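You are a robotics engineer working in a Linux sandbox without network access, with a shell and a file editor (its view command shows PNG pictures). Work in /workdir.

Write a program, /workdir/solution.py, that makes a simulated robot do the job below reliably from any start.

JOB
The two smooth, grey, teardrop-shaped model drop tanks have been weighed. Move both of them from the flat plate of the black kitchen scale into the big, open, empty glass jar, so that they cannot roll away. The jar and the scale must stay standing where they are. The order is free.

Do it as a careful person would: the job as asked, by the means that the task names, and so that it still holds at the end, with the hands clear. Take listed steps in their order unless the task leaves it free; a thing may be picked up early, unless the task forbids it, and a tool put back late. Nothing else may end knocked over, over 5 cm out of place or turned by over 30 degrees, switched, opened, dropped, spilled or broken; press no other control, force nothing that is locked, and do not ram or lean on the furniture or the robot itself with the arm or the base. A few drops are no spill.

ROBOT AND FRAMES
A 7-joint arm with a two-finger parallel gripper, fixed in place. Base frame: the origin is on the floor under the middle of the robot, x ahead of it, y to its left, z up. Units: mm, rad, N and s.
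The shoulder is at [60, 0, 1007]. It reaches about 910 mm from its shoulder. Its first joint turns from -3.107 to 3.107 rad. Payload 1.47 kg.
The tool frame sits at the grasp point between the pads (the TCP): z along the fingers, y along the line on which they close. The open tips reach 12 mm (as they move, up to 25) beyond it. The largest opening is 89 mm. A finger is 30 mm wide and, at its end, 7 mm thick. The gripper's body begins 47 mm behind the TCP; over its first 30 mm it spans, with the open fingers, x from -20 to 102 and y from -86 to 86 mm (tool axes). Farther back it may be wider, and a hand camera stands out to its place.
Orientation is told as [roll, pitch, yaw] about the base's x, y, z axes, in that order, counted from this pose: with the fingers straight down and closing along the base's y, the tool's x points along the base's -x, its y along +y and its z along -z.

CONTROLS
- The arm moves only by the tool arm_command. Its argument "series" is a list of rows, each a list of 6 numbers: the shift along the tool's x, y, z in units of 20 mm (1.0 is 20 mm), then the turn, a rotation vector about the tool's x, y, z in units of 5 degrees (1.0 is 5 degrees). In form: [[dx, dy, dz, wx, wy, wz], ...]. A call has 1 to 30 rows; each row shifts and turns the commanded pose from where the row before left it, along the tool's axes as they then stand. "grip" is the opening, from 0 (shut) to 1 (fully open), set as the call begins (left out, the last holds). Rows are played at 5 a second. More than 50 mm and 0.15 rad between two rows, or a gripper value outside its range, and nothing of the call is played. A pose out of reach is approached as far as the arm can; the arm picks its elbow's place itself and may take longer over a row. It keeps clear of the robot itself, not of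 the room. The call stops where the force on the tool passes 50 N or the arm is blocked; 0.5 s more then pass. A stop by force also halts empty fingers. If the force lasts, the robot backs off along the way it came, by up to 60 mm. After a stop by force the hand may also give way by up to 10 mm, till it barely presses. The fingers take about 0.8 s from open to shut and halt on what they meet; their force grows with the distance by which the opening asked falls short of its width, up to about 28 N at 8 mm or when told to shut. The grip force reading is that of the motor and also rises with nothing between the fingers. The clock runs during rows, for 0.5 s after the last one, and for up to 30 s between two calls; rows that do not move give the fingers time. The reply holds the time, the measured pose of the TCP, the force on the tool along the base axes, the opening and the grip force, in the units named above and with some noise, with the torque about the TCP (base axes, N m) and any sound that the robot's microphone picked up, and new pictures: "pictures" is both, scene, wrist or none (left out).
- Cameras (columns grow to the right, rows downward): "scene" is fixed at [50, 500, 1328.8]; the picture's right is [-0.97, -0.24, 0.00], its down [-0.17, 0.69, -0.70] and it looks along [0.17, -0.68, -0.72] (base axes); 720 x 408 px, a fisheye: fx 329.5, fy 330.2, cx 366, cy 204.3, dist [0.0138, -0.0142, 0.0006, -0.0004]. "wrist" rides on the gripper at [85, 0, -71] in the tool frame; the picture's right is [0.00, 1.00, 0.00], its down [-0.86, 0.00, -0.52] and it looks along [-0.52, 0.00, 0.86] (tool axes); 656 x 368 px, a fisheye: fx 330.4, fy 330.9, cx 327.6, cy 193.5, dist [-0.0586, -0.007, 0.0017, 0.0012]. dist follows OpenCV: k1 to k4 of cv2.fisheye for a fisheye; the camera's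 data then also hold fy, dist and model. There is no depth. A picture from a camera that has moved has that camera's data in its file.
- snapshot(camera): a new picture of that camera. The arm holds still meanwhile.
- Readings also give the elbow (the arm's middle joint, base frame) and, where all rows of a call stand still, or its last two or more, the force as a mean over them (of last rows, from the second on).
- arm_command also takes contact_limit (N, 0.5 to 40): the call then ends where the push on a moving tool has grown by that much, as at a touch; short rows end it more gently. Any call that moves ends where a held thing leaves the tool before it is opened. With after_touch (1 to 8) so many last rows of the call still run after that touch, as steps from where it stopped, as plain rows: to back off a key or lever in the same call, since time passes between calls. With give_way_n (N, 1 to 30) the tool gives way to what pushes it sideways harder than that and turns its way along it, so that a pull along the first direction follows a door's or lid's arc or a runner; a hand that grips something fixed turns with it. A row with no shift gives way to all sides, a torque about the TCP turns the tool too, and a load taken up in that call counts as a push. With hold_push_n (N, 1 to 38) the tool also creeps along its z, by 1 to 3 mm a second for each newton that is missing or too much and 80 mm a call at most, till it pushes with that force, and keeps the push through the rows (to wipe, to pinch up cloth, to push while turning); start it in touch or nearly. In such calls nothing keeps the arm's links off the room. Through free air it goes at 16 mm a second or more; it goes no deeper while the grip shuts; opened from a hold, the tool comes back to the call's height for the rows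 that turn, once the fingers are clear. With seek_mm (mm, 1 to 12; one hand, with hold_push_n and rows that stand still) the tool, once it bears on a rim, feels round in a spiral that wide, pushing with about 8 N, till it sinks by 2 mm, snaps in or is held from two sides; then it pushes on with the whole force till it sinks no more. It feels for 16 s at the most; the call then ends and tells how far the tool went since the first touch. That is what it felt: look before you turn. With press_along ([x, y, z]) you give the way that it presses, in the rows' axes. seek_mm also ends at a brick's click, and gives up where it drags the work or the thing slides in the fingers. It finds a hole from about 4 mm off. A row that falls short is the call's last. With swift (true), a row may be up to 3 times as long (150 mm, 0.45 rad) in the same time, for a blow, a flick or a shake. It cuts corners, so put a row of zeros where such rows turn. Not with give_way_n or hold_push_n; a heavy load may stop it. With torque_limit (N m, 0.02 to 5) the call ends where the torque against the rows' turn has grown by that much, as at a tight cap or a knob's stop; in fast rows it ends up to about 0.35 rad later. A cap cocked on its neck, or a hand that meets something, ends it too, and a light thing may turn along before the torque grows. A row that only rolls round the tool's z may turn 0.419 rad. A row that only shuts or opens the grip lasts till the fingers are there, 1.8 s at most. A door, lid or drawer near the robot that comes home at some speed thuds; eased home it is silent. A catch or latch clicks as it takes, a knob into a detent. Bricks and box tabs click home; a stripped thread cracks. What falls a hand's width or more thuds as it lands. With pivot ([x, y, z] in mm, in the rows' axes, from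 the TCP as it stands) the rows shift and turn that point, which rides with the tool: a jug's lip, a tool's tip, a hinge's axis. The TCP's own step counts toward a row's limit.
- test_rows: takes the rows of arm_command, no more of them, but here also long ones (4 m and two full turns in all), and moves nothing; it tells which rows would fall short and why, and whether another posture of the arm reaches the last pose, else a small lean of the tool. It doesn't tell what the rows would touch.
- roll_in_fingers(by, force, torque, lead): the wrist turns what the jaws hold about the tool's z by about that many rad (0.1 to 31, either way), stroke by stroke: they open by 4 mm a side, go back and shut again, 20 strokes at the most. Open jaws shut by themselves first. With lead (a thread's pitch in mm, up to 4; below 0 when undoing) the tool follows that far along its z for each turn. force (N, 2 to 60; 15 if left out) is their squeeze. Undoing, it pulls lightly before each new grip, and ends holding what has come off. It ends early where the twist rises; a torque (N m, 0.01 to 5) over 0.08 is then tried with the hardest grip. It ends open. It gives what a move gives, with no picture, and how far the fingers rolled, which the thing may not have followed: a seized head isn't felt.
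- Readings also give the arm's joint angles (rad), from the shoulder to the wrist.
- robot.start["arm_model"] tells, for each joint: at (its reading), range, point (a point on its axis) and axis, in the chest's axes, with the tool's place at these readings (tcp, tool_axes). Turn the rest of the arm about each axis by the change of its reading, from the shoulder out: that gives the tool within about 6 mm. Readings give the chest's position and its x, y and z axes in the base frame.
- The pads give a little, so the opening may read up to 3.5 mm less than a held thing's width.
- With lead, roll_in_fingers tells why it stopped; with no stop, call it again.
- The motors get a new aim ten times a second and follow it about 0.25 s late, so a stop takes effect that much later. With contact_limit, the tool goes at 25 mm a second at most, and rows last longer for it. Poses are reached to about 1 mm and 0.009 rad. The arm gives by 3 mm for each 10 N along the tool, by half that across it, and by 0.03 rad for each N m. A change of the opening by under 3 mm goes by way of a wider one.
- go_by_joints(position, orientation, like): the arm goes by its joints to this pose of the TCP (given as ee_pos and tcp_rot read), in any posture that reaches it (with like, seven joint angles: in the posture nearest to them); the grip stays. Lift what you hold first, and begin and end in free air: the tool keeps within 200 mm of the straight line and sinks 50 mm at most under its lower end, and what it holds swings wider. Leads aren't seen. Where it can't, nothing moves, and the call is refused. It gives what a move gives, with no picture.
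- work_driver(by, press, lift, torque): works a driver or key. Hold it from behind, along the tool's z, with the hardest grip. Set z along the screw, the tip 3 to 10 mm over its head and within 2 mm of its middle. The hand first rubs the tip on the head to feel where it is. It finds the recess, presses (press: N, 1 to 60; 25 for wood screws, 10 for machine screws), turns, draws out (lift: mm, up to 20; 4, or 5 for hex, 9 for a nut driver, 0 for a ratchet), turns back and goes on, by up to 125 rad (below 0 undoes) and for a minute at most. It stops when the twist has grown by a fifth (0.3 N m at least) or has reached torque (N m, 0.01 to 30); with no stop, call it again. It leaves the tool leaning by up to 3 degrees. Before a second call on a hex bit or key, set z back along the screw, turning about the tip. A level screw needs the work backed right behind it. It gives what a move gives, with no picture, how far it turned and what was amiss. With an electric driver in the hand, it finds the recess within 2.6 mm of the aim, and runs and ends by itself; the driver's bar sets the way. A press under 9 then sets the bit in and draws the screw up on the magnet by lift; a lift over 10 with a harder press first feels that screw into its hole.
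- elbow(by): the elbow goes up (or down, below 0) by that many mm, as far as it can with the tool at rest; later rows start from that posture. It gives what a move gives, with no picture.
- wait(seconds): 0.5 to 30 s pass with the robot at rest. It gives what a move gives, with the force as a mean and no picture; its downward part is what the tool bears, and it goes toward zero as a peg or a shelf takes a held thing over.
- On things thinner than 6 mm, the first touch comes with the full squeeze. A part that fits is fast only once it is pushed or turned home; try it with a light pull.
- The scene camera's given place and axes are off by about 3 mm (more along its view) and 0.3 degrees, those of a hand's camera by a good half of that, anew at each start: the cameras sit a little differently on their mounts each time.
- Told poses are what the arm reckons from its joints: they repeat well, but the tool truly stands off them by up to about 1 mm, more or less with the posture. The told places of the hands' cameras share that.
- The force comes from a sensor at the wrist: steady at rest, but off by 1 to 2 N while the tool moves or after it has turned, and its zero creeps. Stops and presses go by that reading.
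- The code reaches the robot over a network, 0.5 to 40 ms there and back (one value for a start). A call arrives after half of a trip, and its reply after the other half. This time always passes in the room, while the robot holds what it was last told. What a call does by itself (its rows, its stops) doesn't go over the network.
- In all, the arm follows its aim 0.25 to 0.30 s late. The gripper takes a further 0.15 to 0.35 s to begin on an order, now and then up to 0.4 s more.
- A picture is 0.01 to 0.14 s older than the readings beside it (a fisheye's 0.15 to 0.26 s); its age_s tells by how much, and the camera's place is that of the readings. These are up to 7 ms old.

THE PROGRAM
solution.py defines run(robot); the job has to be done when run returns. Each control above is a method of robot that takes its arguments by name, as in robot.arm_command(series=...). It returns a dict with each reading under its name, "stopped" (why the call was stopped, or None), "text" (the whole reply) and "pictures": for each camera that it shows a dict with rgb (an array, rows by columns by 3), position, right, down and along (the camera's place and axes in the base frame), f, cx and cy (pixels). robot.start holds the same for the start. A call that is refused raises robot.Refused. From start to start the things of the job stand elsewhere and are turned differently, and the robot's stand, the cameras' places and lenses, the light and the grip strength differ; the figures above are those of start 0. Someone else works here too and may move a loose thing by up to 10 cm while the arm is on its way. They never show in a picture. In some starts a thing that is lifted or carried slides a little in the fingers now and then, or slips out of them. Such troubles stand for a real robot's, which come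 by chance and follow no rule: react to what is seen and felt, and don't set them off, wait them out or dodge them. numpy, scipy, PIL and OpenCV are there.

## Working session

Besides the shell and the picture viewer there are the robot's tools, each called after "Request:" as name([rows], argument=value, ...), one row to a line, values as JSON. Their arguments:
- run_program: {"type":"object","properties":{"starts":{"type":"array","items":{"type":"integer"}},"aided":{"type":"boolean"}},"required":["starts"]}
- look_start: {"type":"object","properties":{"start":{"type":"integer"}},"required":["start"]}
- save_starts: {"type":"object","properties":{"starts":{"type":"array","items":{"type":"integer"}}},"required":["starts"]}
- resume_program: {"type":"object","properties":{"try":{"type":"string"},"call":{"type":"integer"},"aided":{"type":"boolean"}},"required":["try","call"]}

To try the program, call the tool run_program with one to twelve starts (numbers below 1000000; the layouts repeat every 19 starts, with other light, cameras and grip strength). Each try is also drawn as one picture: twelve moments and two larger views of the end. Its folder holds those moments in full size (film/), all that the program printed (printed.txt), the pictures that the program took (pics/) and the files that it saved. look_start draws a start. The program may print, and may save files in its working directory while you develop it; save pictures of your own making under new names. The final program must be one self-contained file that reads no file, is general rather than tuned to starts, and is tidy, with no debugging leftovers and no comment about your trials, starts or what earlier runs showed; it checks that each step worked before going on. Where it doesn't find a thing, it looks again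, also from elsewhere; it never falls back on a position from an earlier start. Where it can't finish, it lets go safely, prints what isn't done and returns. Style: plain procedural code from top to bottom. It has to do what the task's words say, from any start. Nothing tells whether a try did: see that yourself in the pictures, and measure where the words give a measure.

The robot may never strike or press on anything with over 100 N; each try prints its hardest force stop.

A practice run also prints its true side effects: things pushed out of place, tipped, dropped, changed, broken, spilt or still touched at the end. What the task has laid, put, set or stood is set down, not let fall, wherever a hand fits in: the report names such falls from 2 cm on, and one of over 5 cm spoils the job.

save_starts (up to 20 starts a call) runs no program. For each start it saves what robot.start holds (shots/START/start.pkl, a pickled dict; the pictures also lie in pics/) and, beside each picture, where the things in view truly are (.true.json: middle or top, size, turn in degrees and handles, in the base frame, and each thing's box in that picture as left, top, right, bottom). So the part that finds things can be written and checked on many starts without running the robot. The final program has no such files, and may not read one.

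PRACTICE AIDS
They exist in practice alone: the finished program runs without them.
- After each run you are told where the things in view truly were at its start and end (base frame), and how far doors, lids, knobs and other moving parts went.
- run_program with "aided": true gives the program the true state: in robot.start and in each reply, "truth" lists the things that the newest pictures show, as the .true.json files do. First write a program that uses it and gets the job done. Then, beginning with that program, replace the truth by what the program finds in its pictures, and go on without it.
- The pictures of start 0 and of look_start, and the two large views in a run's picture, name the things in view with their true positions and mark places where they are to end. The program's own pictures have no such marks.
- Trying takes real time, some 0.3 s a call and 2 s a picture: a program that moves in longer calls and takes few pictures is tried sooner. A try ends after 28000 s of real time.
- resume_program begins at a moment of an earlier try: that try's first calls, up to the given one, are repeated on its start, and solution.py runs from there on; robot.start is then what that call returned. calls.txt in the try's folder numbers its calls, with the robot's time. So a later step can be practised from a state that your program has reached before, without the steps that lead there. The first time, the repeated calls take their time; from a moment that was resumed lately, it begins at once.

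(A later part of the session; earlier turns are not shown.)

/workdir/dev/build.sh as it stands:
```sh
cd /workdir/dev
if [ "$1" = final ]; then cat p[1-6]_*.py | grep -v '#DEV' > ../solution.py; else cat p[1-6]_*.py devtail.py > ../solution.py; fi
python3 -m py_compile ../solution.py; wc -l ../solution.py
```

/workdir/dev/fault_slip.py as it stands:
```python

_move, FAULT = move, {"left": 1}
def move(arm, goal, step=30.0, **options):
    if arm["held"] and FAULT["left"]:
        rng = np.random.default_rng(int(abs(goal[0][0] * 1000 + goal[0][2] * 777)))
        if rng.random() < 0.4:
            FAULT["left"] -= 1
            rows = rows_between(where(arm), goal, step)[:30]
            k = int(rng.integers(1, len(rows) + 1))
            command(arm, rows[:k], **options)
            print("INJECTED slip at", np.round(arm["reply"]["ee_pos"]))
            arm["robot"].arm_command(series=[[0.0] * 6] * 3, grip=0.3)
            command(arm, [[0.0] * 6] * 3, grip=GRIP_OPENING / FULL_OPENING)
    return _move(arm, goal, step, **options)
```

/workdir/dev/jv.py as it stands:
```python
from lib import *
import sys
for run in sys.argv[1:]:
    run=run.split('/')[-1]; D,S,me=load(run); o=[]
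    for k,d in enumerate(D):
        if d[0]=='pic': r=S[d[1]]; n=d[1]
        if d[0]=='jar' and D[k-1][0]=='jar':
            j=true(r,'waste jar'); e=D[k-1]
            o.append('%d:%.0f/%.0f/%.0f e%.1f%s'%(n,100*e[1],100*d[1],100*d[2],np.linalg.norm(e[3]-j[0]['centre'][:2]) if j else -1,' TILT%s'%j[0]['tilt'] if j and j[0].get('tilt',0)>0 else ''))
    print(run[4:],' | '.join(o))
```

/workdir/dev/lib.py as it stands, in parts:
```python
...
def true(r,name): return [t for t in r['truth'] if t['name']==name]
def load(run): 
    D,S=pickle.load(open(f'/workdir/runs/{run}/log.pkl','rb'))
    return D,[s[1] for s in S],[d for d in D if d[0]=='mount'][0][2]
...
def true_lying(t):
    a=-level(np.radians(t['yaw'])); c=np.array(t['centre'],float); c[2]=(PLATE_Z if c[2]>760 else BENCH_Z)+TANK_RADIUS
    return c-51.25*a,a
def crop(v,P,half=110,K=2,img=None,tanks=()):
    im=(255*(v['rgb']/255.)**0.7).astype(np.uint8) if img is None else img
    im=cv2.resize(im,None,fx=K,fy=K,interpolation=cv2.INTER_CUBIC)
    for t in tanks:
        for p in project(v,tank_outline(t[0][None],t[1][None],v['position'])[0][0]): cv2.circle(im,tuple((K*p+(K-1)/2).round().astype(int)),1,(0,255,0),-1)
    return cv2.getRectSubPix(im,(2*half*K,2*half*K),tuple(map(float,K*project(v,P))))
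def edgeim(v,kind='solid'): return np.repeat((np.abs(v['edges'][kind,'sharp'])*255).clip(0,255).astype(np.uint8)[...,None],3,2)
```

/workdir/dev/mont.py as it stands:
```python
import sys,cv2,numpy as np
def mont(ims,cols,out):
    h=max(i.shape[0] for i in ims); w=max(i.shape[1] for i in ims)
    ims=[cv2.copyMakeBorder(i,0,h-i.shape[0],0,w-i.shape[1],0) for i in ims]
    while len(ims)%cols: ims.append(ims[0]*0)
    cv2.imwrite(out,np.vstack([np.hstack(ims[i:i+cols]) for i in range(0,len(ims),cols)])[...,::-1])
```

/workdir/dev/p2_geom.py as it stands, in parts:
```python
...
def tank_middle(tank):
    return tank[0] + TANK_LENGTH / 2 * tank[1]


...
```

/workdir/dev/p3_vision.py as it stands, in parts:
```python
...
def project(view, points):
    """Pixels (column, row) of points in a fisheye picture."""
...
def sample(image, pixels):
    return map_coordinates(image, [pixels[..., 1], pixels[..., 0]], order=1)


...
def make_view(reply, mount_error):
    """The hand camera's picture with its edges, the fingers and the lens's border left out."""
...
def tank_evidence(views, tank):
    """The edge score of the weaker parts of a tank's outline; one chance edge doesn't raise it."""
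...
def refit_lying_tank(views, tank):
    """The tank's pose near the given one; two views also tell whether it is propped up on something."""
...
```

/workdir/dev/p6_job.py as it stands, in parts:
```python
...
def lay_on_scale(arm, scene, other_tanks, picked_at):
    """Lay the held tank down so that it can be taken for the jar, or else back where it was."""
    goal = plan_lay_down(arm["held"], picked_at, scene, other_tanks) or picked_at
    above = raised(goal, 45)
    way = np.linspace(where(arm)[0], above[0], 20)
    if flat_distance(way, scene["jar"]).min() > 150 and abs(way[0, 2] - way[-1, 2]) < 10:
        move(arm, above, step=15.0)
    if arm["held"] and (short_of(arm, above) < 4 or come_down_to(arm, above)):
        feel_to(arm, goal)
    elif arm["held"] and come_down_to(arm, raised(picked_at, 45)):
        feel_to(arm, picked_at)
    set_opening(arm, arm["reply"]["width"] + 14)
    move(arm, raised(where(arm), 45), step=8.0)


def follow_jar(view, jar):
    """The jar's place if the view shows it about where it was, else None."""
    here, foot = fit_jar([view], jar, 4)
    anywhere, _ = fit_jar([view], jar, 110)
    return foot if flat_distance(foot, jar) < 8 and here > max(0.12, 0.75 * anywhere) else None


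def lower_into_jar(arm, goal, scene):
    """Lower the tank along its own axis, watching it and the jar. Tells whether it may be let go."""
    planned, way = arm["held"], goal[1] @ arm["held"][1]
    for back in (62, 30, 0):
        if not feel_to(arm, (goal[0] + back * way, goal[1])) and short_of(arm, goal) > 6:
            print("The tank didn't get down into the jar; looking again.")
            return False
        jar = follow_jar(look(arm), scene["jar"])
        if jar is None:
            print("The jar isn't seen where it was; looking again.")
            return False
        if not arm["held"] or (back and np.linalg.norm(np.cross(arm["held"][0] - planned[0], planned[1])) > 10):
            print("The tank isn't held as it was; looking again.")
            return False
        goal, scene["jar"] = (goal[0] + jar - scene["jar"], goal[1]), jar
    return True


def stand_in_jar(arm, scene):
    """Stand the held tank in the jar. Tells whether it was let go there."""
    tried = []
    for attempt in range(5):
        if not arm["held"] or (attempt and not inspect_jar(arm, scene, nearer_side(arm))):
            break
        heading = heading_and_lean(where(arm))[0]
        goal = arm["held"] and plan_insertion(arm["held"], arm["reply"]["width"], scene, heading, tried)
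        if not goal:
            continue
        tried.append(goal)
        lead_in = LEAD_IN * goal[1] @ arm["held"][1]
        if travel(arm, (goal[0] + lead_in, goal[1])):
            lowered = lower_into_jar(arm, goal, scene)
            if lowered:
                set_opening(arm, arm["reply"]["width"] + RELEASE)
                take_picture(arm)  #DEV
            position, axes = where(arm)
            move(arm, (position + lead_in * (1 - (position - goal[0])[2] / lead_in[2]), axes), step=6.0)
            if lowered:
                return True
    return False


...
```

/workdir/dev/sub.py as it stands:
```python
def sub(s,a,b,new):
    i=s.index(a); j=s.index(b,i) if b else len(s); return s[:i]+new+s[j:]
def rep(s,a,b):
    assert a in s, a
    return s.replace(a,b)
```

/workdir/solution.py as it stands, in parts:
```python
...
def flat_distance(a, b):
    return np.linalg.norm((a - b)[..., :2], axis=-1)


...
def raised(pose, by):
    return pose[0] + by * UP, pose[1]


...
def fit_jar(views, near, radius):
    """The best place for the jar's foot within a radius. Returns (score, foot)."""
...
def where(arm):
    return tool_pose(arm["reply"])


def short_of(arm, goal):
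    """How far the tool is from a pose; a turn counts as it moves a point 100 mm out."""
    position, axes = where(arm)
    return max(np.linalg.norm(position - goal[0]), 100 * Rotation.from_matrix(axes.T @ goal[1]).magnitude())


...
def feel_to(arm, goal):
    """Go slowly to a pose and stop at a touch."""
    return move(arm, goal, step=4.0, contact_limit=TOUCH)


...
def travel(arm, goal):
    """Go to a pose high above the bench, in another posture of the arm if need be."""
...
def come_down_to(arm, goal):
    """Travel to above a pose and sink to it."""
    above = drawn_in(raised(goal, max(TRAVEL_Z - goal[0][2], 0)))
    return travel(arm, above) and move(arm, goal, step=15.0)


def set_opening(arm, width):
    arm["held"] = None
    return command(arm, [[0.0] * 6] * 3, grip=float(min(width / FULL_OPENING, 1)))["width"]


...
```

```bash
cd /workdir/dev; python3 jv.py ../runs/013*; python3 - <<'E'
from sub import *
s=open('p6_job.py').read()
s=sub(s,'    here, foot = fit_jar([view], jar, 4)','def lower_into_jar','''    fits = sorted((fit_jar([view], jar, radius) for radius in (4, 110)), key=lambda fit: -fit[0])
    for quality, foot in fits:
        if flat_distance(foot, jar) < 8 and quality > max(0.12, 0.75 * fits[0][0]):
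            return foot
    return None


''')
open('p6_job.py','w').write(s)
E
sh build.sh; cat fault_slip.py >> ../solution.py
```

```text
start1 6:4/45/16 e19.7 | 9:32/32/17 e3.7 | 10:29/29/23 e3.6 | 11:60/60/27 e1.4 | 21:12/33/16 e27.7 | 24:40/40/17 e0.8 | 25:46/46/20 e1.1 | 26:54/54/25 e1.1
start12 6:6/58/22 e82.8 | 11:36/36/22 e0.9 | 12:49/49/26 e1.3 | 13:63/63/33 e1.2 | 23:7/33/18 e33.2 | 28:29/29/19 e0.9 | 29:43/43/19 e0.6 | 30:41/41/29 e0.2
start14 6:5/15/10 e72.1 | 11:37/37/17 e1.5 | 12:53/53/22 e0.2 | 13:60/60/31 e0.7 | 20:10/46/19 e64.7 | 25:27/27/18 e1.0 | 26:45/45/20 e1.3 | 27:30/61/20 e2.5 | 30:21/21/17 e1.8 | 31:49/49/25 e0.5 | 32:53/53/35 e0.5
start3 6:11/36/13 e23.5 | 9:34/34/15 e2.4 | 10:38/38/21 e1.5 | 11:55/55/26 e1.3 | 21:3/24/22 e79.7 | 26:32/32/24 e0.7 | 27:41/41/21 e1.9 | 28:58/58/27 e1.0
start6 6:14/21/14 e58.2 | 11:29/29/19 e0.7 | 12:35/35/22 e0.7 | 13:52/52/30 e0.2 | 23:8/26/20 e62.4 | 28:24/24/16 e0.9 | 29:40/40/19 e0.2 | 30:49/49/25 e0.2
start9 6:7/47/23 e22.9 | 11:44/44/18 e2.4 | 12:26/26/22 e3.5 | 13:43/43/31 e0.4 | 20:7/32/21 e31.5 | 25:36/36/22 e2.1 | 26:37/37/20 e1.6 | 27:35/35/21 e1.0
1053 ../solution.py
```

Request:
run_program(starts=[2,7,9,11,13,16,17,8], aided=true)

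```text
start 2: the program ran to its end; ended at 233 s after 111 calls; force stops 0; side effects: none; picture: runs/014_start2/film.png
truly, at the start (base frame, mm): model drop tank middle [551.0, 414.0, 769.0], turned -157.0 degrees; waste jar middle [364.0, 545.0, 786.0], turned 137.0 degrees; model drop tank middle [554.0, 310.0, 769.0], turned 28.0 degrees
truly, at the end (base frame, mm): model drop tank middle [378.0, 554.0, 795.0], turned -8.0 degrees; waste jar middle [364.0, 545.0, 786.0], turned 137.0 degrees; model drop tank middle [363.0, 550.0, 788.0], turned 68.0 degrees; left model wing middle [780.0, 327.0, 747.0], turned -45.0 degrees; kitchen scale middle [544.0, 375.0, 749.0], turned -45.0 degrees
truly, parts that move: kitchen scale tare button slides from 0 (shut) to 2 (open) mm: -0 at the start, -0 to -0 on the way, -0 at the end; airbrush trigger slides from 0 (shut) to 4 (open) mm: -0 at the start, -0 to -0 on the way, -0 at the end; shaker switch turns from -14 (shut) to 14 (open) degrees: -14 at the start, -14 to -14 on the way, -14 at the end; pressure knob turns from 0 (shut) to 240 (open) degrees: 120 at the start, 120 to 120 on the way, 120 at the end; compressor switch turns from -14 (shut) to 14 (open) degrees: -14 at the start, -14 to -14 on the way, -14 at the end; gauge needle turns from -120 (shut) to 120 (open) degrees: -120 at the start, -120 to -120 on the way, -120 at the end
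INJECTED slip at [360. 546. 932.]
The tank has slipped out of the fingers.
The tank isn't held as it was; looking again.
Both tanks stand in the jar.

start 7: the program crashed; ended at 51 s after 25 calls; force stops 0; side effects: none; picture: runs/014_start7/film.png
truly, at the start (base frame, mm): model drop tank middle [571.0, 381.0, 769.0], turned -64.0 degrees; waste jar middle [291.0, 392.0, 786.0], turned 131.0 degrees; model drop tank middle [576.0, 271.0, 769.0], turned 156.0 degrees; kitchen scale tare button middle [522.0, 205.0, 759.0], slid to -0.0 (shut 0.0, open 2.0); kitchen scale middle [544.0, 304.0, 749.0], turned -45.0 degrees
truly, at the end (base frame, mm): model drop tank middle [554.0, 367.0, 766.0], turned -62.0 degrees; waste jar middle [291.0, 392.0, 786.0], turned 131.0 degrees; model drop tank middle [575.0, 268.0, 769.0], turned 156.0 degrees; paint stirrer middle [361.0, 650.0, 742.0], turned -47.0 degrees; kitchen scale middle [544.0, 304.0, 749.0], turned -45.0 degrees; paint stirrer middle [379.0, 682.0, 742.0], turned -41.0 degrees; spare mixing cup middle [466.0, 658.0, 759.0], turned -5.0 degrees; art brush middle [580.0, 467.0, 745.0], turned -37.0 degrees; spare mixing cup middle [530.0, 658.0, 759.0], turned 35.0 degrees; spare mixing cup middle [488.0, 729.0, 759.0], turned -45.0 degrees
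truly, parts that move: kitchen scale tare button slides from 0 (shut) to 2 (open) mm: -0 at the start, -0 to -0 on the way, -0 at the end; airbrush trigger slides from 0 (shut) to 4 (open) mm: -0 at the start, -0 to -0 on the way, -0 at the end
INJECTED slip at [560. 397. 910.]
The tank has slipped out of the fingers.
Traceback (most recent call last):
  File "solution.py", line 1051, in run
    _run(robot)
    ~~~~^^^^^^^
  File "solution.py", line 1042, in run
    undone = move_tanks(arm)
  File "solution.py", line 1028, in move_tanks
    let_go += stand_in_jar(arm, scene)
              ~~~~~~~~~~~~^^^^^^^^^^^^
  File "solution.py", line 977, in stand_in_jar
    lowered = lower_into_jar(arm, goal, scene)
  File "solution.py", line 948, in lower_into_jar
    planned, way = arm["held"], goal[1] @ arm["held"][1]
                                          ~~~~~~~~~~~^^^
TypeError: 'NoneType' object is not subscriptable

start 9: the program ran to its end; ended at 171 s after 85 calls; force stops 0; side effects: none; picture: runs/014_start9/film.png
truly, at the start (base frame, mm): model drop tank middle [542.0, 345.0, 769.0], turned 58.0 degrees; waste jar middle [387.0, 362.0, 786.0], turned -34.0 degrees; model drop tank middle [621.0, 316.0, 769.0], turned 2.0 degrees; kitchen scale tare button middle [522.0, 205.0, 759.0], slid to -0.0 (shut 0.0, open 2.0); kitchen scale middle [544.0, 304.0, 749.0], turned -45.0 degrees
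truly, at the end (base frame, mm): model drop tank middle [383.0, 361.0, 788.0], turned -92.0 degrees; waste jar middle [387.0, 362.0, 786.0], turned -34.0 degrees; model drop tank middle [404.0, 357.0, 791.0], turned -91.0 degrees; kitchen scale tare button middle [522.0, 205.0, 759.0], slid to -0.0 (shut 0.0, open 2.0); kitchen scale middle [544.0, 304.0, 749.0], turned -45.0 degrees; art brush middle [580.0, 467.0, 745.0], turned -37.0 degrees; left model wing middle [779.0, 257.0, 747.0], turned -45.0 degrees; sponge middle [742.0, 502.0, 756.0]; spare mixing cup middle [530.0, 658.0, 759.0], turned 35.0 degrees; spare mixing cup middle [466.0, 658.0, 759.0], turned -5.0 degrees
truly, parts that move: kitchen scale tare button slides from 0 (shut) to 2 (open) mm: -0 at the start, -0 to -0 on the way, -0 at the end; airbrush trigger slides from 0 (shut) to 4 (open) mm: -0 at the start, -0 to -0 on the way, -0 at the end
INJECTED slip at [532. 329. 802.]
The tank has slipped out of the fingers.
Both tanks stand in the jar.

start 11: the program ran to its end; ended at 225 s after 113 calls; force stops 0; side effects: none; picture: runs/014_start11/film.png
truly, at the start (base frame, mm): model drop tank middle [625.0, 384.0, 769.0], turned 23.0 degrees; waste jar middle [337.0, 436.0, 786.0], turned 155.0 degrees; model drop tank middle [622.0, 227.0, 769.0], turned 16.0 degrees; kitchen scale tare button middle [593.0, 205.0, 759.0], slid to -0.0 (shut 0.0, open 2.0)
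truly, at the end (base frame, mm): model drop tank middle [341.0, 439.0, 789.0], turned -4.0 degrees; waste jar middle [337.0, 436.0, 786.0], turned 155.0 degrees; model drop tank middle [344.0, 423.0, 795.0], turned -59.0 degrees; kitchen scale middle [615.0, 304.0, 749.0], turned -45.0 degrees; kitchen scale tare button middle [593.0, 205.0, 759.0], slid to -0.0 (shut 0.0, open 2.0); left model wing middle [850.0, 257.0, 747.0], turned -45.0 degrees; art brush middle [650.0, 467.0, 745.0], turned -37.0 degrees; sponge middle [813.0, 502.0, 756.0]; waste jar lid middle [760.0, 640.0, 746.0], turned -45.0 degrees; spare mixing cup middle [601.0, 658.0, 759.0], turned 35.0 degrees; spare mixing cup middle [537.0, 658.0, 759.0], turned -5.0 degrees
truly, parts that move: kitchen scale tare button slides from 0 (shut) to 2 (open) mm: -0 at the start, -0 to -0 on the way, -0 at the end; airbrush trigger slides from 0 (shut) to 4 (open) mm: -0 at the start, -0 to -0 on the way, -0 at the end; pressure knob turns from 0 (shut) to 240 (open) degrees: 120 at the start, 120 to 120 on the way, 120 at the end; gauge needle turns from -120 (shut) to 120 (open) degrees: -120 at the start, -120 to -120 on the way, -120 at the end; compressor switch turns from -14 (shut) to 14 (open) degrees: -14 at the start, -14 to -14 on the way, -14 at the end; shaker switch turns from -14 (shut) to 14 (open) degrees: -14 at the start, -14 to -14 on the way, -14 at the end
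INJECTED slip at [334. 437. 930.]
The tank has slipped out of the fingers.
The tank isn't held as it was; looking again.
Both tanks stand in the jar.

start 13: the program crashed; ended at 50 s after 25 calls; force stops 0; side effects: none; picture: runs/014_start13/film.png
truly, at the start (base frame, mm): model drop tank middle [585.0, 341.0, 769.0], turned -48.0 degrees; waste jar middle [372.0, 415.0, 786.0], turned -53.0 degrees; model drop tank middle [566.0, 253.0, 769.0], turned 43.0 degrees; kitchen scale tare button middle [522.0, 205.0, 759.0], slid to -0.0 (shut 0.0, open 2.0); kitchen scale middle [544.0, 304.0, 749.0], turned -45.0 degrees; art brush middle [580.0, 467.0, 745.0], turned -37.0 degrees; left model wing middle [779.0, 257.0, 747.0], turned -45.0 degrees
truly, at the end (base frame, mm): model drop tank middle [583.0, 339.0, 769.0], turned -47.0 degrees; waste jar middle [372.0, 415.0, 786.0], turned -53.0 degrees; model drop tank middle [574.0, 152.0, 748.0], turned 39.0 degrees; kitchen scale middle [544.0, 304.0, 749.0], turned -45.0 degrees; art brush middle [580.0, 467.0, 745.0], turned -37.0 degrees; kitchen scale tare button middle [522.0, 205.0, 759.0], slid to -0.0 (shut 0.0, open 2.0); sponge middle [742.0, 502.0, 756.0]
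truly, parts that move: kitchen scale tare button slides from 0 (shut) to 2 (open) mm: -0 at the start, -0 to -0 on the way, -0 at the end; airbrush trigger slides from 0 (shut) to 4 (open) mm: -0 at the start, -0 to -0 on the way, -0 at the end
INJECTED slip at [550. 239. 930.]
The tank has slipped out of the fingers.
Traceback (most recent call last):
  File "solution.py", line 1051, in run
    _run(robot)
    ~~~~^^^^^^^
  File "solution.py", line 1042, in run
    undone = move_tanks(arm)
  File "solution.py", line 1028, in move_tanks
    let_go += stand_in_jar(arm, scene)
              ~~~~~~~~~~~~^^^^^^^^^^^^
  File "solution.py", line 977, in stand_in_jar
    lowered = lower_into_jar(arm, goal, scene)
  File "solution.py", line 948, in lower_into_jar
    planned, way = arm["held"], goal[1] @ arm["held"][1]
                                          ~~~~~~~~~~~^^^
TypeError: 'NoneType' object is not subscriptable

start 16: the program ran to its end; ended at 170 s after 79 calls; force stops 0; side effects: none; picture: runs/014_start16/film.png
truly, at the start (base frame, mm): model drop tank middle [541.0, 367.0, 769.0], turned 158.0 degrees; waste jar middle [381.0, 535.0, 786.0], turned -52.0 degrees; model drop tank middle [481.0, 297.0, 769.0], turned 131.0 degrees; kitchen scale tare button middle [522.0, 205.0, 759.0], slid to -0.0 (shut 0.0, open 2.0); kitchen scale middle [544.0, 304.0, 749.0], turned -45.0 degrees; art brush middle [580.0, 467.0, 745.0], turned -37.0 degrees
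truly, at the end (base frame, mm): model drop tank middle [369.0, 529.0, 793.0], turned -102.0 degrees; waste jar middle [385.0, 536.0, 786.0], turned -53.0 degrees; model drop tank middle [383.0, 542.0, 788.0], turned 166.0 degrees; spare mixing cup middle [466.0, 658.0, 759.0], turned -5.0 degrees; paint stirrer middle [361.0, 650.0, 742.0], turned -47.0 degrees; paint stirrer middle [379.0, 682.0, 742.0], turned -41.0 degrees; spare mixing cup middle [530.0, 658.0, 759.0], turned 35.0 degrees; spare mixing cup middle [488.0, 729.0, 759.0], turned -45.0 degrees; art brush middle [580.0, 467.0, 745.0], turned -37.0 degrees; kitchen scale middle [544.0, 304.0, 749.0], turned -45.0 degrees; waste jar lid middle [689.0, 640.0, 746.0], turned -45.0 degrees; air hose middle [446.0, 870.0, 763.0]; airbrush trigger middle [251.0, 879.0, 846.0], slid to -0.0 (shut 0.0, open 4.0); airbrush middle [250.0, 874.0, 827.0], turned -31.0 degrees; sponge middle [742.0, 502.0, 756.0]; kitchen scale tare button middle [522.0, 205.0, 759.0], slid to -0.0 (shut 0.0, open 2.0)
truly, parts that move: kitchen scale tare button slides from 0 (shut) to 2 (open) mm: -0 at the start, -0 to -0 on the way, -0 at the end; airbrush trigger slides from 0 (shut) to 4 (open) mm: -0 at the start, -0 to -0 on the way, -0 at the end; pressure knob turns from 0 (shut) to 240 (open) degrees: 120 at the start, 120 to 120 on the way, 120 at the end; shaker switch turns from -14 (shut) to 14 (open) degrees: -14 at the start, -14 to -14 on the way, -14 at the end
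INJECTED slip at [555. 357. 794.]
Both tanks stand in the jar.

start 17: the program crashed; ended at 52 s after 25 calls; force stops 0; side effects: none; picture: runs/014_start17/film.png
truly, at the start (base frame, mm): model drop tank middle [588.0, 300.0, 769.0], turned 136.0 degrees; waste jar middle [394.0, 343.0, 786.0], turned -130.0 degrees; model drop tank middle [663.0, 362.0, 769.0], turned 113.0 degrees
truly, at the end (base frame, mm): model drop tank middle [586.0, 298.0, 769.0], turned 136.0 degrees; waste jar middle [394.0, 343.0, 786.0], turned -130.0 degrees; model drop tank middle [649.0, 354.0, 767.0], turned 99.0 degrees; kitchen scale tare button middle [558.0, 240.0, 759.0], slid to -0.0 (shut 0.0, open 2.0); kitchen scale middle [580.0, 340.0, 749.0], turned -45.0 degrees; art brush middle [615.0, 502.0, 745.0], turned -37.0 degrees; paint stirrer middle [396.0, 686.0, 742.0], turned -47.0 degrees; spare mixing cup middle [502.0, 693.0, 759.0], turned -5.0 degrees; paint stirrer middle [414.0, 718.0, 742.0], turned -41.0 degrees; spare mixing cup middle [565.0, 693.0, 759.0], turned 35.0 degrees
truly, parts that move: kitchen scale tare button slides from 0 (shut) to 2 (open) mm: -0 at the start, -0 to -0 on the way, -0 at the end
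INJECTED slip at [666. 342. 910.]
The tank has slipped out of the fingers.
Traceback (most recent call last):
  File "solution.py", line 1051, in run
    _run(robot)
    ~~~~^^^^^^^
  File "solution.py", line 1042, in run
    undone = move_tanks(arm)
  File "solution.py", line 1028, in move_tanks
    let_go += stand_in_jar(arm, scene)
              ~~~~~~~~~~~~^^^^^^^^^^^^
  File "solution.py", line 977, in stand_in_jar
    lowered = lower_into_jar(arm, goal, scene)
  File "solution.py", line 948, in lower_into_jar
    planned, way = arm["held"], goal[1] @ arm["held"][1]
                                          ~~~~~~~~~~~^^^
TypeError: 'NoneType' object is not subscriptable

start 8: the program crashed; ended at 50 s after 25 calls; force stops 0; side effects: none; picture: runs/014_start8/film.png
truly, at the start (base frame, mm): model drop tank middle [651.0, 371.0, 769.0], turned -20.0 degrees; waste jar middle [384.0, 451.0, 786.0], turned -67.0 degrees; model drop tank middle [602.0, 287.0, 769.0], turned -154.0 degrees; kitchen scale tare button middle [558.0, 240.0, 759.0], slid to -0.0 (shut 0.0, open 2.0)
truly, at the end (base frame, mm): waste jar middle [384.0, 451.0, 786.0], turned -67.0 degrees; kitchen scale middle [580.0, 340.0, 749.0], turned -45.0 degrees; paint stirrer middle [396.0, 686.0, 742.0], turned -47.0 degrees; art brush middle [615.0, 502.0, 745.0], turned -37.0 degrees
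truly, parts that move: kitchen scale tare button slides from 0 (shut) to 2 (open) mm: -0 at the start, -0 to -0 on the way, -0 at the end
INJECTED slip at [633. 376. 872.]
The tank has slipped out of the fingers.
Traceback (most recent call last):
  File "solution.py", line 1051, in run
    _run(robot)
    ~~~~^^^^^^^
  File "solution.py", line 1042, in run
    undone = move_tanks(arm)
  File "solution.py", line 1028, in move_tanks
    let_go += stand_in_jar(arm, scene)
              ~~~~~~~~~~~~^^^^^^^^^^^^
  File "solution.py", line 977, in stand_in_jar
    lowered = lower_into_jar(arm, goal, scene)
  File "solution.py", line 948, in lower_into_jar
    planned, way = arm["held"], goal[1] @ arm["held"][1]
                                          ~~~~~~~~~~~^^^
TypeError: 'NoneType' object is not subscriptable
```

```bash
cd /workdir/dev; python3 - <<'E'
from sub import *
s=open('p6_job.py').read()
s=rep(s,'        if travel(arm, (goal[0] + lead_in, goal[1])):\n','        if travel(arm, (goal[0] + lead_in, goal[1])) and arm["held"]:\n')
s=sub(s,'    if arm["held"] and (short_of(arm, above) < 4','def follow_jar','''    if arm["held"] and short_of(arm, above) > 4 and not come_down_to(arm, above):
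        goal = picked_at
        come_down_to(arm, raised(goal, 45))
    if arm["held"]:
        feel_to(arm, goal)
        set_opening(arm, arm["reply"]["width"] + 14)
        move(arm, raised(where(arm), 45), step=8.0)


''')
open('p6_job.py','w').write(s)
E
sh build.sh; cat fault_slip.py >> ../solution.py
```

```text
1054 ../solution.py
```

Request:
run_program(starts=[7,13,17,8,0,4,5,10], aided=true)

```text
start 7: the program ran to its end; ended at 191 s after 90 calls; force stops 0; side effects: none; picture: runs/015_start7/film.png
truly, at the start (base frame, mm): model drop tank middle [571.0, 381.0, 769.0], turned -64.0 degrees; waste jar middle [291.0, 392.0, 786.0], turned 131.0 degrees; model drop tank middle [576.0, 271.0, 769.0], turned 156.0 degrees; kitchen scale tare button middle [522.0, 205.0, 759.0], slid to -0.0 (shut 0.0, open 2.0); kitchen scale middle [544.0, 304.0, 749.0], turned -45.0 degrees
truly, at the end (base frame, mm): model drop tank middle [284.0, 408.0, 794.0], turned 51.0 degrees; waste jar middle [291.0, 392.0, 786.0], turned 130.0 degrees; model drop tank middle [293.0, 385.0, 787.0], turned 6.0 degrees; kitchen scale tare button middle [522.0, 205.0, 759.0], slid to -0.0 (shut 0.0, open 2.0); kitchen scale middle [544.0, 304.0, 749.0], turned -45.0 degrees; art brush middle [580.0, 467.0, 745.0], turned -37.0 degrees; left model wing middle [779.0, 257.0, 747.0], turned -45.0 degrees; sponge middle [742.0, 502.0, 756.0]; spare mixing cup middle [530.0, 658.0, 759.0], turned 35.0 degrees; spare mixing cup middle [466.0, 658.0, 759.0], turned -5.0 degrees
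truly, parts that move: kitchen scale tare button slides from 0 (shut) to 2 (open) mm: -0 at the start, -0 to -0 on the way, -0 at the end; airbrush trigger slides from 0 (shut) to 4 (open) mm: -0 at the start, -0 to -0 on the way, -0 at the end
INJECTED slip at [522. 391. 930.]
The tank has slipped out of the fingers.
Both tanks stand in the jar.

start 13: the program ran to its end; ended at 216 s after 106 calls; force stops 0; side effects: none; picture: runs/015_start13/film.png
truly, at the start (base frame, mm): model drop tank middle [585.0, 341.0, 769.0], turned -48.0 degrees; waste jar middle [372.0, 415.0, 786.0], turned -53.0 degrees; model drop tank middle [566.0, 253.0, 769.0], turned 43.0 degrees; kitchen scale tare button middle [522.0, 205.0, 759.0], slid to -0.0 (shut 0.0, open 2.0); kitchen scale middle [544.0, 304.0, 749.0], turned -45.0 degrees; art brush middle [580.0, 467.0, 745.0], turned -37.0 degrees; left model wing middle [779.0, 257.0, 747.0], turned -45.0 degrees
truly, at the end (base frame, mm): model drop tank middle [378.0, 411.0, 793.0], turned 134.0 degrees; waste jar middle [372.0, 415.0, 786.0], turned -53.0 degrees; model drop tank middle [651.0, 196.0, 748.0], turned 43.0 degrees; left model wing middle [779.0, 257.0, 747.0], turned -45.0 degrees; kitchen scale tare button middle [522.0, 205.0, 759.0], slid to -0.0 (shut 0.0, open 2.0); kitchen scale middle [544.0, 304.0, 749.0], turned -45.0 degrees; art brush middle [580.0, 467.0, 745.0], turned -37.0 degrees; sponge middle [742.0, 502.0, 756.0]
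truly, parts that move: kitchen scale tare button slides from 0 (shut) to 2 (open) mm: -0 at the start, -0 to -0 on the way, -0 at the end; airbrush trigger slides from 0 (shut) to 4 (open) mm: -0 at the start, -0 to -0 on the way, -0 at the end; shaker switch turns from -14 (shut) to 14 (open) degrees: -14 at the start, -14 to -14 on the way, -14 at the end; pressure knob turns from 0 (shut) to 240 (open) degrees: 120 at the start, 120 to 120 on the way, 120 at the end; gauge needle turns from -120 (shut) to 120 (open) degrees: -120 at the start, -120 to -120 on the way, -120 at the end; compressor switch turns from -14 (shut) to 14 (open) degrees: -14 at the start, -14 to -14 on the way, -14 at the end; dial turns from 0 (shut) to 355 (open) degrees: 0 at the start, 0 to 0 on the way, 0 at the end
INJECTED slip at [550. 240. 853.]
The tank has slipped out of the fingers.
Both tanks stand in the jar.

start 17: the program ran to its end; ended at 216 s after 101 calls; force stops 0; side effects: none; picture: runs/015_start17/film.png
truly, at the start (base frame, mm): model drop tank middle [588.0, 300.0, 769.0], turned 136.0 degrees; waste jar middle [394.0, 343.0, 786.0], turned -130.0 degrees; model drop tank middle [663.0, 362.0, 769.0], turned 113.0 degrees
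truly, at the end (base frame, mm): model drop tank middle [400.0, 356.0, 794.0], turned 57.0 degrees; waste jar middle [394.0, 343.0, 786.0], turned -131.0 degrees; model drop tank middle [390.0, 344.0, 787.0], turned 117.0 degrees; kitchen scale tare button middle [558.0, 240.0, 759.0], slid to -0.0 (shut 0.0, open 2.0); kitchen scale middle [580.0, 340.0, 749.0], turned -45.0 degrees; art brush middle [615.0, 502.0, 745.0], turned -37.0 degrees; left model wing middle [815.0, 292.0, 747.0], turned -45.0 degrees; sponge middle [778.0, 538.0, 756.0]; spare mixing cup middle [565.0, 693.0, 759.0], turned 35.0 degrees; spare mixing cup middle [502.0, 693.0, 759.0], turned -5.0 degrees
truly, parts that move: kitchen scale tare button slides from 0 (shut) to 2 (open) mm: -0 at the start, -0 to -0 on the way, -0 at the end
INJECTED slip at [570. 344. 933.]
The tank has slipped out of the fingers.
The tank didn't get down into the jar; looking again.
Both tanks stand in the jar.

start 8: the program ran to its end; ended at 252 s after 120 calls; force stops 0; side effects: none; picture: runs/015_start8/film.png
truly, at the start (base frame, mm): model drop tank middle [651.0, 371.0, 769.0], turned -20.0 degrees; waste jar middle [384.0, 451.0, 786.0], turned -67.0 degrees; model drop tank middle [602.0, 287.0, 769.0], turned -154.0 degrees; kitchen scale tare button middle [558.0, 240.0, 759.0], slid to -0.0 (shut 0.0, open 2.0)
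truly, at the end (base frame, mm): model drop tank middle [487.0, 461.0, 751.0], turned 9.0 degrees; waste jar middle [384.0, 451.0, 786.0], turned -67.0 degrees; model drop tank middle [381.0, 456.0, 791.0], turned -58.0 degrees; left model wing middle [815.0, 292.0, 747.0], turned -45.0 degrees; kitchen scale tare button middle [558.0, 240.0, 759.0], slid to -0.0 (shut 0.0, open 2.0); kitchen scale middle [580.0, 340.0, 749.0], turned -45.0 degrees
truly, parts that move: kitchen scale tare button slides from 0 (shut) to 2 (open) mm: -0 at the start, -0 to -0 on the way, -0 at the end; airbrush trigger slides from 0 (shut) to 4 (open) mm: -0 at the start, -0 to -0 on the way, -0 at the end; pressure knob turns from 0 (shut) to 240 (open) degrees: 120 at the start, 120 to 120 on the way, 120 at the end; compressor switch turns from -14 (shut) to 14 (open) degrees: -14 at the start, -14 to -14 on the way, -14 at the end; shaker switch turns from -14 (shut) to 14 (open) degrees: -14 at the start, -14 to -14 on the way, -14 at the end; gauge needle turns from -120 (shut) to 120 (open) degrees: -120 at the start, -120 to -120 on the way, -120 at the end
INJECTED slip at [528. 406. 934.]
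The tank has slipped out of the fingers.
Not done: only 1 of the 2 tanks can be seen in the jar.

start 0: the program ran to its end; ended at 253 s after 121 calls; force stops 0; side effects: none; picture: runs/015_start0/film.png
truly, at the start (base frame, mm): model drop tank middle [549.0, 333.0, 769.0], turned -120.0 degrees; waste jar middle [374.0, 490.0, 786.0], turned 48.0 degrees; model drop tank middle [615.0, 296.0, 769.0], turned -167.0 degrees
truly, at the end (base frame, mm): model drop tank middle [380.0, 487.0, 792.0], turned 148.0 degrees; waste jar middle [375.0, 491.0, 786.0], turned 48.0 degrees; model drop tank middle [366.0, 501.0, 793.0], turned 152.0 degrees; kitchen scale tare button middle [558.0, 240.0, 759.0], slid to -0.0 (shut 0.0, open 2.0); kitchen scale middle [580.0, 340.0, 749.0], turned -45.0 degrees; art brush middle [615.0, 502.0, 745.0], turned -37.0 degrees; left model wing middle [815.0, 292.0, 747.0], turned -45.0 degrees; sponge middle [778.0, 538.0, 756.0]; spare mixing cup middle [565.0, 693.0, 759.0], turned 35.0 degrees; spare mixing cup middle [502.0, 693.0, 759.0], turned -5.0 degrees
truly, parts that move: kitchen scale tare button slides from 0 (shut) to 2 (open) mm: -0 at the start, -0 to -0 on the way, -0 at the end
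INJECTED slip at [556. 346. 799.]
The tank has slipped out of the fingers.
Both tanks stand in the jar.

start 4: the program ran to its end; ended at 252 s after 121 calls; force stops 0; side effects: none; picture: runs/015_start4/film.png
truly, at the start (base frame, mm): model drop tank middle [549.0, 315.0, 769.0], turned -121.0 degrees; waste jar middle [461.0, 478.0, 786.0], turned 46.0 degrees; model drop tank middle [622.0, 263.0, 769.0], turned -99.0 degrees; kitchen scale tare button middle [593.0, 204.0, 759.0], slid to -0.0 (shut 0.0, open 2.0)
truly, at the end (base frame, mm): model drop tank middle [452.0, 488.0, 793.0], turned 115.0 degrees; waste jar middle [461.0, 478.0, 786.0], turned 46.0 degrees; model drop tank middle [466.0, 478.0, 792.0], turned 141.0 degrees; kitchen scale tare button middle [593.0, 204.0, 759.0], slid to -0.0 (shut 0.0, open 2.0); kitchen scale middle [615.0, 304.0, 749.0], turned -45.0 degrees; art brush middle [651.0, 467.0, 745.0], turned -37.0 degrees; left model wing middle [850.0, 256.0, 747.0], turned -45.0 degrees; sponge middle [813.0, 502.0, 756.0]; spare mixing cup middle [601.0, 658.0, 759.0], turned 35.0 degrees; spare mixing cup middle [537.0, 658.0, 759.0], turned -5.0 degrees
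truly, parts that move: kitchen scale tare button slides from 0 (shut) to 2 (open) mm: -0 at the start, -0 to -0 on the way, -0 at the end; airbrush trigger slides from 0 (shut) to 4 (open) mm: -0 at the start, -0 to -0 on the way, -0 at the end
INJECTED slip at [603. 292. 825.]
The tank has slipped out of the fingers.
Both tanks stand in the jar.

start 5: the program ran to its end; ended at 231 s after 107 calls; force stops 0; side effects: none; picture: runs/015_start5/film.png
truly, at the start (base frame, mm): model drop tank middle [541.0, 316.0, 769.0], turned -137.0 degrees; waste jar middle [266.0, 471.0, 786.0], turned 155.0 degrees; model drop tank middle [646.0, 304.0, 769.0], turned -145.0 degrees
truly, at the end (base frame, mm): model drop tank middle [249.0, 463.0, 794.0], turned -100.0 degrees; waste jar middle [265.0, 472.0, 786.0], turned 155.0 degrees; model drop tank middle [267.0, 471.0, 787.0], turned -64.0 degrees; kitchen scale tare button middle [558.0, 240.0, 759.0], slid to -0.0 (shut 0.0, open 2.0); kitchen scale middle [580.0, 340.0, 749.0], turned -45.0 degrees; art brush middle [615.0, 502.0, 745.0], turned -37.0 degrees; left model wing middle [815.0, 292.0, 747.0], turned -45.0 degrees; sponge middle [778.0, 538.0, 756.0]; spare mixing cup middle [565.0, 693.0, 759.0], turned 35.0 degrees; spare mixing cup middle [502.0, 693.0, 759.0], turned -5.0 degrees
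truly, parts that move: kitchen scale tare button slides from 0 (shut) to 2 (open) mm: -0 at the start, -0 to -0 on the way, -0 at the end; airbrush trigger slides from 0 (shut) to 4 (open) mm: -0 at the start, -0 to -0 on the way, -0 at the end
INJECTED slip at [601. 296. 807.]
The tank has slipped out of the fingers.
Both tanks stand in the jar.

start 10: the program ran to its end; ended at 218 s after 103 calls; force stops 0; side effects: none; picture: runs/015_start10/film.png
truly, at the start (base frame, mm): model drop tank middle [583.0, 368.0, 769.0], turned -61.0 degrees; waste jar middle [384.0, 583.0, 786.0], turned -168.0 degrees; model drop tank middle [686.0, 403.0, 769.0], turned -151.0 degrees
truly, at the end (base frame, mm): model drop tank middle [391.0, 581.0, 792.0], turned 158.0 degrees; waste jar middle [384.0, 583.0, 786.0], turned -168.0 degrees; model drop tank middle [375.0, 593.0, 793.0], turned 154.0 degrees; kitchen scale tare button middle [593.0, 275.0, 759.0], slid to -0.0 (shut 0.0, open 2.0); kitchen scale middle [615.0, 375.0, 749.0], turned -45.0 degrees; art brush middle [650.0, 538.0, 745.0], turned -37.0 degrees; left model wing middle [850.0, 327.0, 747.0], turned -45.0 degrees; sponge middle [813.0, 573.0, 756.0]; spare mixing cup middle [601.0, 729.0, 759.0], turned 35.0 degrees
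truly, parts that move: kitchen scale tare button slides from 0 (shut) to 2 (open) mm: -0 at the start, -0 to -0 on the way, -0 at the end; airbrush trigger slides from 0 (shut) to 4 (open) mm: -0 at the start, -0 to -0 on the way, -0 at the end
INJECTED slip at [572. 384. 825.]
The tank has slipped out of the fingers.
Both tanks stand in the jar.
```

```bash
cd /workdir/dev; cat pics.py; cat log.py; python3 log.py 015_start13 move option held heldat jar | cut -c1-150 | awk '/pic/ || /hover/ || /grip/ || /inside/ || /colour/ || ($2>0.1)' | head -120
```

```text
from lib import *
import sys
ims=[]
for a in sys.argv[1:]:
    run,ii=a.split(':'); D,S,me=load(run)
    for i in map(int,ii.split(',')):
        im=(255*(S[i]['pictures']['wrist']['rgb']/255.)**0.75).astype(np.uint8); cv2.putText(im,f'{run} {i}',(5,15),0,.5,(255,255,0)); ims.append(im)
mont(ims,3,'o.png')
from lib import *
import sys
np.set_printoptions(precision=2)
D,S=pickle.load(open(f'../runs/{sys.argv[1]}/log.pkl','rb'))
skip=set(sys.argv[2].split(',')) if len(sys.argv)>2 else {'move','colour','option'}
def f(x):
    if isinstance(x,(float,np.floating)): return f'{x:.2f}'
    if isinstance(x,np.ndarray): return np.array2string(x,precision=1 if np.abs(x).max()>20 else 2)
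    if isinstance(x,list): return '['+' '.join(f(y) for y in x)+']'
    return str(x)
for d in D:
    if d[0] in skip: continue
    if d[0]=='tank' and d[1]<0.1: continue
    if d[0]=='pic':
        r=S[d[1]][1]
        print('pic',d[1],'t=%.0f w=%.1f'%(r['clock'],r['width']),np.round(r['ee_pos']),[(t['name'][-4:],np.round(t['centre'],1).tolist()) for t in r.get('truth',[]) if t['name'] in('model drop tank','waste jar')])
    else: print('   ',*[f(x) for x in d])
pic 0 t=7 w=88.7 [ 286.  483. 1011.] [('tank', [585.0, 341.0, 769.0]), (' jar', [372.0, 415.0, 786.0]), ('tank', [566.0, 253.0, 769.0])]
pic 1 t=10 w=88.7 [ 437.  377. 1011.] [('tank', [585.0, 341.0, 769.0]), (' jar', [372.0, 415.0, 786.0]), ('tank', [566.0, 253.0, 769.0])]
pic 2 t=12 w=88.7 [ 543.  225. 1012.] [('tank', [585.0, 341.0, 769.0]), (' jar', [372.0, 415.0, 786.0]), ('tank', [566.0, 253.0, 769.0])]
    mount 0.69 [-0.8   2.03 -0.1 ]
    jar 0.40 0.21 [372.1 416.1]
pic 3 t=20 w=88.7 [489. 320. 930.] [('tank', [585.0, 341.0, 769.0]), (' jar', [372.0, 415.0, 786.0]), ('tank', [566.0, 253.0, 769.0])]
pic 4 t=22 w=88.7 [533. 249. 931.] [('tank', [585.0, 341.0, 769.0]), (' jar', [372.0, 415.0, 786.0]), ('tank', [566.0, 253.0, 769.0])]
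    tank 0.70 [565.5 254.4 767.7]
    colour 0.06 -0.60
    tank 0.65 [585.1 341.2 767.7]
    colour 0.04 -0.51
    tank 0.19 [628.6 356.1 767.7]
    tank 0.18 [612.9 442.1 749.7]
    tank 0.17 [630.3 427.  749.7]
    tank 0.17 [628.8 428.5 749.7]
    tank 0.17 [569.8 226.7 767.7]
    tank 0.17 [569.7 226.6 767.7]
    tank 0.16 [581.3 243.3 767.7]
    tank 0.15 [565.6 473.4 749.7]
    tank 0.13 [623.3 432.7 749.7]
    tank 0.13 [605.1 417.  749.7]
    tank 0.13 [580.3 241.5 767.7]
    tank 0.13 [591.8 436.7 749.7]
    tank 0.13 [560.4 477.8 749.7]
    tank 0.12 [589.  455.8 749.7]
    grip [565.5 254.4 767.7] {'for_jar': True, 'roll': 0, 'opening': 38, 'tilt': 42, 'way': -1}
pic 5 t=31 w=38.1 [550. 241. 833.] [('tank', [585.0, 341.0, 769.0]), (' jar', [372.0, 415.0, 786.0]), ('tank', [566.0, 253.0, 769.0])]
    hover 0.49 [565.3 253.7 767.7] [565.5 254.4 767.7]
    option 45 33.63 4.30 [  2.2 -11.9   0.1   0.   32. ]
    option 70 34.35 4.27 [ 7.2 -9.9  0.1  0.  32. ]
    option 95 35.06 4.24 [10.5 -6.1  0.   0.1 32. ]
    option 120 35.62 4.33 [12.1 -1.   0.   0.1 32.1]
    option 145 36.36 4.25 [11.3  4.3 -0.   0.1 32. ]
    note LOST[550. 240. 852.]
pic 6 t=53 w=15.5 [323. 349. 964.] [('tank', [583.0, 339.0, 769.0]), (' jar', [372.0, 415.0, 786.0]), ('tank', [651.0, 196.0, 748.0])]
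pic 7 t=55 w=15.5 [354. 497. 962.] [('tank', [583.0, 339.0, 769.0]), (' jar', [372.0, 415.0, 786.0]), ('tank', [651.0, 196.0, 748.0])]
    jar 0.50 0.12 [371.6 414.9]
    inside []
pic 8 t=66 w=88.7 [490. 321. 932.] [('tank', [583.0, 339.0, 769.0]), (' jar', [372.0, 415.0, 786.0]), ('tank', [651.0, 196.0, 748.0])]
pic 9 t=68 w=88.7 [534. 249. 931.] [('tank', [583.0, 339.0, 769.0]), (' jar', [372.0, 415.0, 786.0]), ('tank', [651.0, 196.0, 748.0])]
    tank 0.61 [583.1 338.9 767.7]
    colour 0.06 -0.62
    tank 0.22 [626.4 429.  749.7]
    tank 0.22 [649.6 198.1 749.7]
    tank 0.22 [626.3 428.9 749.7]
    tank 0.20 [630.1 354.1 767.7]
    tank 0.16 [605.6 446.6 749.7]
    tank 0.16 [644.4 192.1 749.7]
    tank 0.15 [611.9 368.7 767.7]
    tank 0.15 [595.1 388.7 767.7]
    tank 0.14 [613.2 370.5 767.7]
    tank 0.14 [613.1 370.7 767.7]
    tank 0.14 [577.6 465.6 749.7]
    tank 0.14 [604.8 444.5 749.7]
    tank 0.12 [610.9 411.4 749.7]
    tank 0.12 [570.4 470.1 749.7]
    tank 0.11 [569.4 471.3 749.7]
    tank 0.11 [622.8 434.  749.7]
    tank 0.11 [581.3 477.1 749.7]
    tank 0.11 [549.6 486.4 749.7]
    tank 0.11 [605.8 417.4 749.7]
    grip [583.1 338.9 767.7] {'for_jar': True, 'roll': 0, 'opening': 38, 'tilt': 42, 'way': -1}
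pic 10 t=80 w=38.1 [569. 354. 833.] [('tank', [583.0, 339.0, 769.0]), (' jar', [372.0, 415.0, 786.0]), ('tank', [651.0, 196.0, 748.0])]
    hover 0.62 [583.4 338.9 767.7] [583.1 338.9 767.7]
    option 15 37.16 4.38 [ -4.7 -10.5   0.2  -0.1  33.5]
    option 45 37.71 3.96 [  1.2 -12.4   0.1   0.   32.5]
    option 70 39.38 4.06 [  5.5 -10.4   0.    0.1  33.8]
    option 95 38.93 3.86 [10.5 -7.1  0.   0.1 32.2]
    option 120 40.24 3.92 [11.9 -1.7  0.1  0.1 33. ]
    option 145 40.45 4.12 [11.7  3.3 -0.   0.1 33. ]
pic 11 t=96 w=20.5 [368. 417. 912.] [('tank', [356.0, 427.0, 889.0]), (' jar', [372.0, 415.0, 786.0]), ('tank', [651.0, 196.0, 748.0])]
    held 0.49 [ 1.83 -0.01  0.    0.  ]
    heldat [ 1.5 -0.1 28.3] [-0.72  0.   -0.69]
    jar 0.28 0 [371.8 413.9]
    jar 0.28 0.19 [371.8 413.9]
pic 12 t=99 w=20.5 [373. 413. 879.] [('tank', [361.0, 423.0, 857.0]), (' jar', [372.0, 415.0, 786.0]), ('tank', [651.0, 196.0, 748.0])]
    held 0.51 [ 0.23 -0.01 -0.25  0.15]
    heldat [ 1.3 -0.1 28.1] [-0.72  0.01 -0.69]
    jar 0.35 0 [372.5 415.2]
    jar 0.35 0.21 [372.5 415.2]
pic 13 t=103 w=20.5 [376. 411. 850.] [('tank', [365.0, 421.0, 828.0]), (' jar', [372.0, 415.0, 786.0]), ('tank', [651.0, 196.0, 748.0])]
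    held 0.55 [-0.46 -0.01  0.1   0.  ]
    heldat [ 1.5 -0.2 28.1] [-0.73  0.01 -0.69]
    jar 0.45 0 [372.5 415.4]
    jar 0.45 0.26 [372.5 415.4]
pic 14 t=106 w=25.1 [376. 411. 850.] [('tank', [378.0, 411.0, 793.0]), (' jar', [372.0, 415.0, 786.0]), ('tank', [651.0, 196.0, 748.0])]
pic 15 t=112 w=25.1 [455. 420. 964.] [('tank', [378.0, 411.0, 793.0]), (' jar', [372.0, 415.0, 786.0]), ('tank', [651.0, 196.0, 748.0])]
pic 16 t=115 w=25.1 [322. 350. 964.] [('tank', [378.0, 411.0, 793.0]), (' jar', [372.0, 415.0, 786.0]), ('tank', [651.0, 196.0, 748.0])]
    jar 0.42 0.09 [372.8 415.4]
    tank 0.49 [378.5 412.9 793. ]
    colour 0.06 -0.81
    tank 0.15 [388.6 430.6 788.3]
    colour 0.04 -0.39
    tank 0.11 [350.7 408.  794.8]
    tank 0.11 [350.7 408.  794.8]
    tank 0.11 [358.2 397.2 784.5]
    inside [[378.5 412.9 793. ] [388.6 430.6 788.3]]
pic 17 t=124 w=88.7 [489. 320. 931.] [('tank', [378.0, 411.0, 793.0]), (' jar', [372.0, 415.0, 786.0]), ('tank', [651.0, 196.0, 748.0])]
pic 18 t=126 w=88.7 [534. 248. 931.] [('tank', [378.0, 411.0, 793.0]), (' jar', [372.0, 415.0, 786.0]), ('tank', [651.0, 196.0, 748.0])]
    tank 0.19 [650.3 198.7 749.7]
    tank 0.18 [627.6 427.7 749.7]
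    tank 0.18 [594.7 389.  767.7]
    tank 0.17 [623.8 431.2 749.7]
    tank 0.17 [627.1 356.8 767.7]
    tank 0.17 [627.1 356.9 767.7]
    tank 0.15 [612.6 370.8 767.7]
    tank 0.15 [612.9 370.6 767.7]
    tank 0.15 [643.7 191.8 749.7]
    tank 0.13 [604.7 417.1 749.7]
    tank 0.13 [575.1 466.3 749.7]
    tank 0.12 [620.2 435.3 749.7]
    tank 0.12 [614.1 440.6 749.7]
    tank 0.11 [586.2 441.3 749.7]
    tank 0.11 [555.6 481.2 749.7]
    tank 0.11 [577.7 466.  749.7]
    tank 0.11 [577.7 466.1 749.7]
pic 19 t=133 w=88.7 [350. 386. 937.] [('tank', [378.0, 411.0, 793.0]), (' jar', [372.0, 415.0, 786.0]), ('tank', [651.0, 196.0, 748.0])]
    tank 0.16 [604.7 418.7 749.7]
    colour 0.02 -0.76
    tank 0.16 [591.3 454.6 749.7]
```

```bash
cd /workdir/dev; cat > bv.py <<'E'
from lib import *
import sys
ims=[]
for run in sys.argv[1:]:
    run=run.split('/')[-1]; D,S,me=load(run)
    for n,r in enumerate(S):
        for t in true(r,'model drop tank'):
            if t['centre'][2]<760 and r['width']>80:
                v=make_view(r,me); T=true_lying(t)
                if sample(v['seen'],project(v,tank_middle(T)[None]))[0]<0.5: continue
                if np.linalg.norm(v['position']-tank_middle(T))>380: continue
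                F=refit_lying_tank([v],T)
                print(run,n,t['centre'],'ev %.2f'%tank_evidence([v],F),tank_middle(F))
                if len([i for i in ims if i[0]==run])<8:
                    ims.append((run,crop(v,tank_middle(T),80,2))); ims.append((run,crop(v,tank_middle(T),80,2,edgeim(v),[F])))
mont([i[1] for i in ims],4,'o.png')
E
python3 bv.py 015_start13 015_start8
```

```text
015_start13 8 [651.0, 196.0, 748.0] ev 0.24 [646.5 195.2 749.7]
015_start13 9 [651.0, 196.0, 748.0] ev 0.26 [649.7 198.  749.7]
015_start13 17 [651.0, 196.0, 748.0] ev 0.16 [648.5 197.5 749.7]
015_start13 18 [651.0, 196.0, 748.0] ev 0.24 [650.3 198.5 749.7]
015_start13 22 [651.0, 196.0, 748.0] ev 0.26 [650.5 198.5 749.7]
015_start13 23 [651.0, 196.0, 748.0] ev 0.21 [649.2 197.7 749.7]
015_start13 24 [651.0, 196.0, 748.0] ev 0.18 [649.  197.2 749.7]
015_start13 25 [651.0, 196.0, 748.0] ev 0.13 [641.5 193.5 749.7]
015_start13 26 [651.0, 196.0, 748.0] ev 0.23 [650.5 198.5 749.7]
015_start13 40 [651.0, 196.0, 748.0] ev 0.17 [652.  193.8 749.7]
015_start8 8 [487.0, 461.0, 751.0] ev 0.07 [471.8 459.5 749.7]
015_start8 9 [487.0, 461.0, 751.0] ev 0.26 [485.  460.  749.7]
015_start8 11 [487.0, 461.0, 751.0] ev 0.12 [473.2 459.5 749.7]
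015_start8 12 [487.0, 461.0, 751.0] ev 0.38 [487.2 461.  749.7]
015_start8 20 [487.0, 461.0, 751.0] ev 0.22 [477.5 460.5 749.7]
015_start8 21 [487.0, 461.0, 751.0] ev 0.33 [484.3 460.7 749.7]
015_start8 22 [487.0, 461.0, 751.0] ev 0.18 [479.5 456.  749.7]
015_start8 23 [487.0, 461.0, 751.0] ev 0.11 [475.2 454.5 749.7]
015_start8 24 [487.0, 461.0, 751.0] ev 0.09 [481.  455.  749.7]
015_start8 25 [487.0, 461.0, 751.0] ev 0.18 [483.5 459.8 749.7]
015_start8 26 [487.0, 461.0, 751.0] ev 0.21 [487.1 459.8 749.7]
015_start8 29 [487.0, 461.0, 751.0] ev 0.44 [483.  461.3 749.7]
015_start8 30 [487.0, 461.0, 751.0] ev 0.22 [487.2 461.  749.7]
015_start8 31 [487.0, 461.0, 751.0] ev 0.11 [476.7 454.8 749.7]
015_start8 37 [487.0, 461.0, 751.0] ev 0.15 [489.5 460.  749.7]
```

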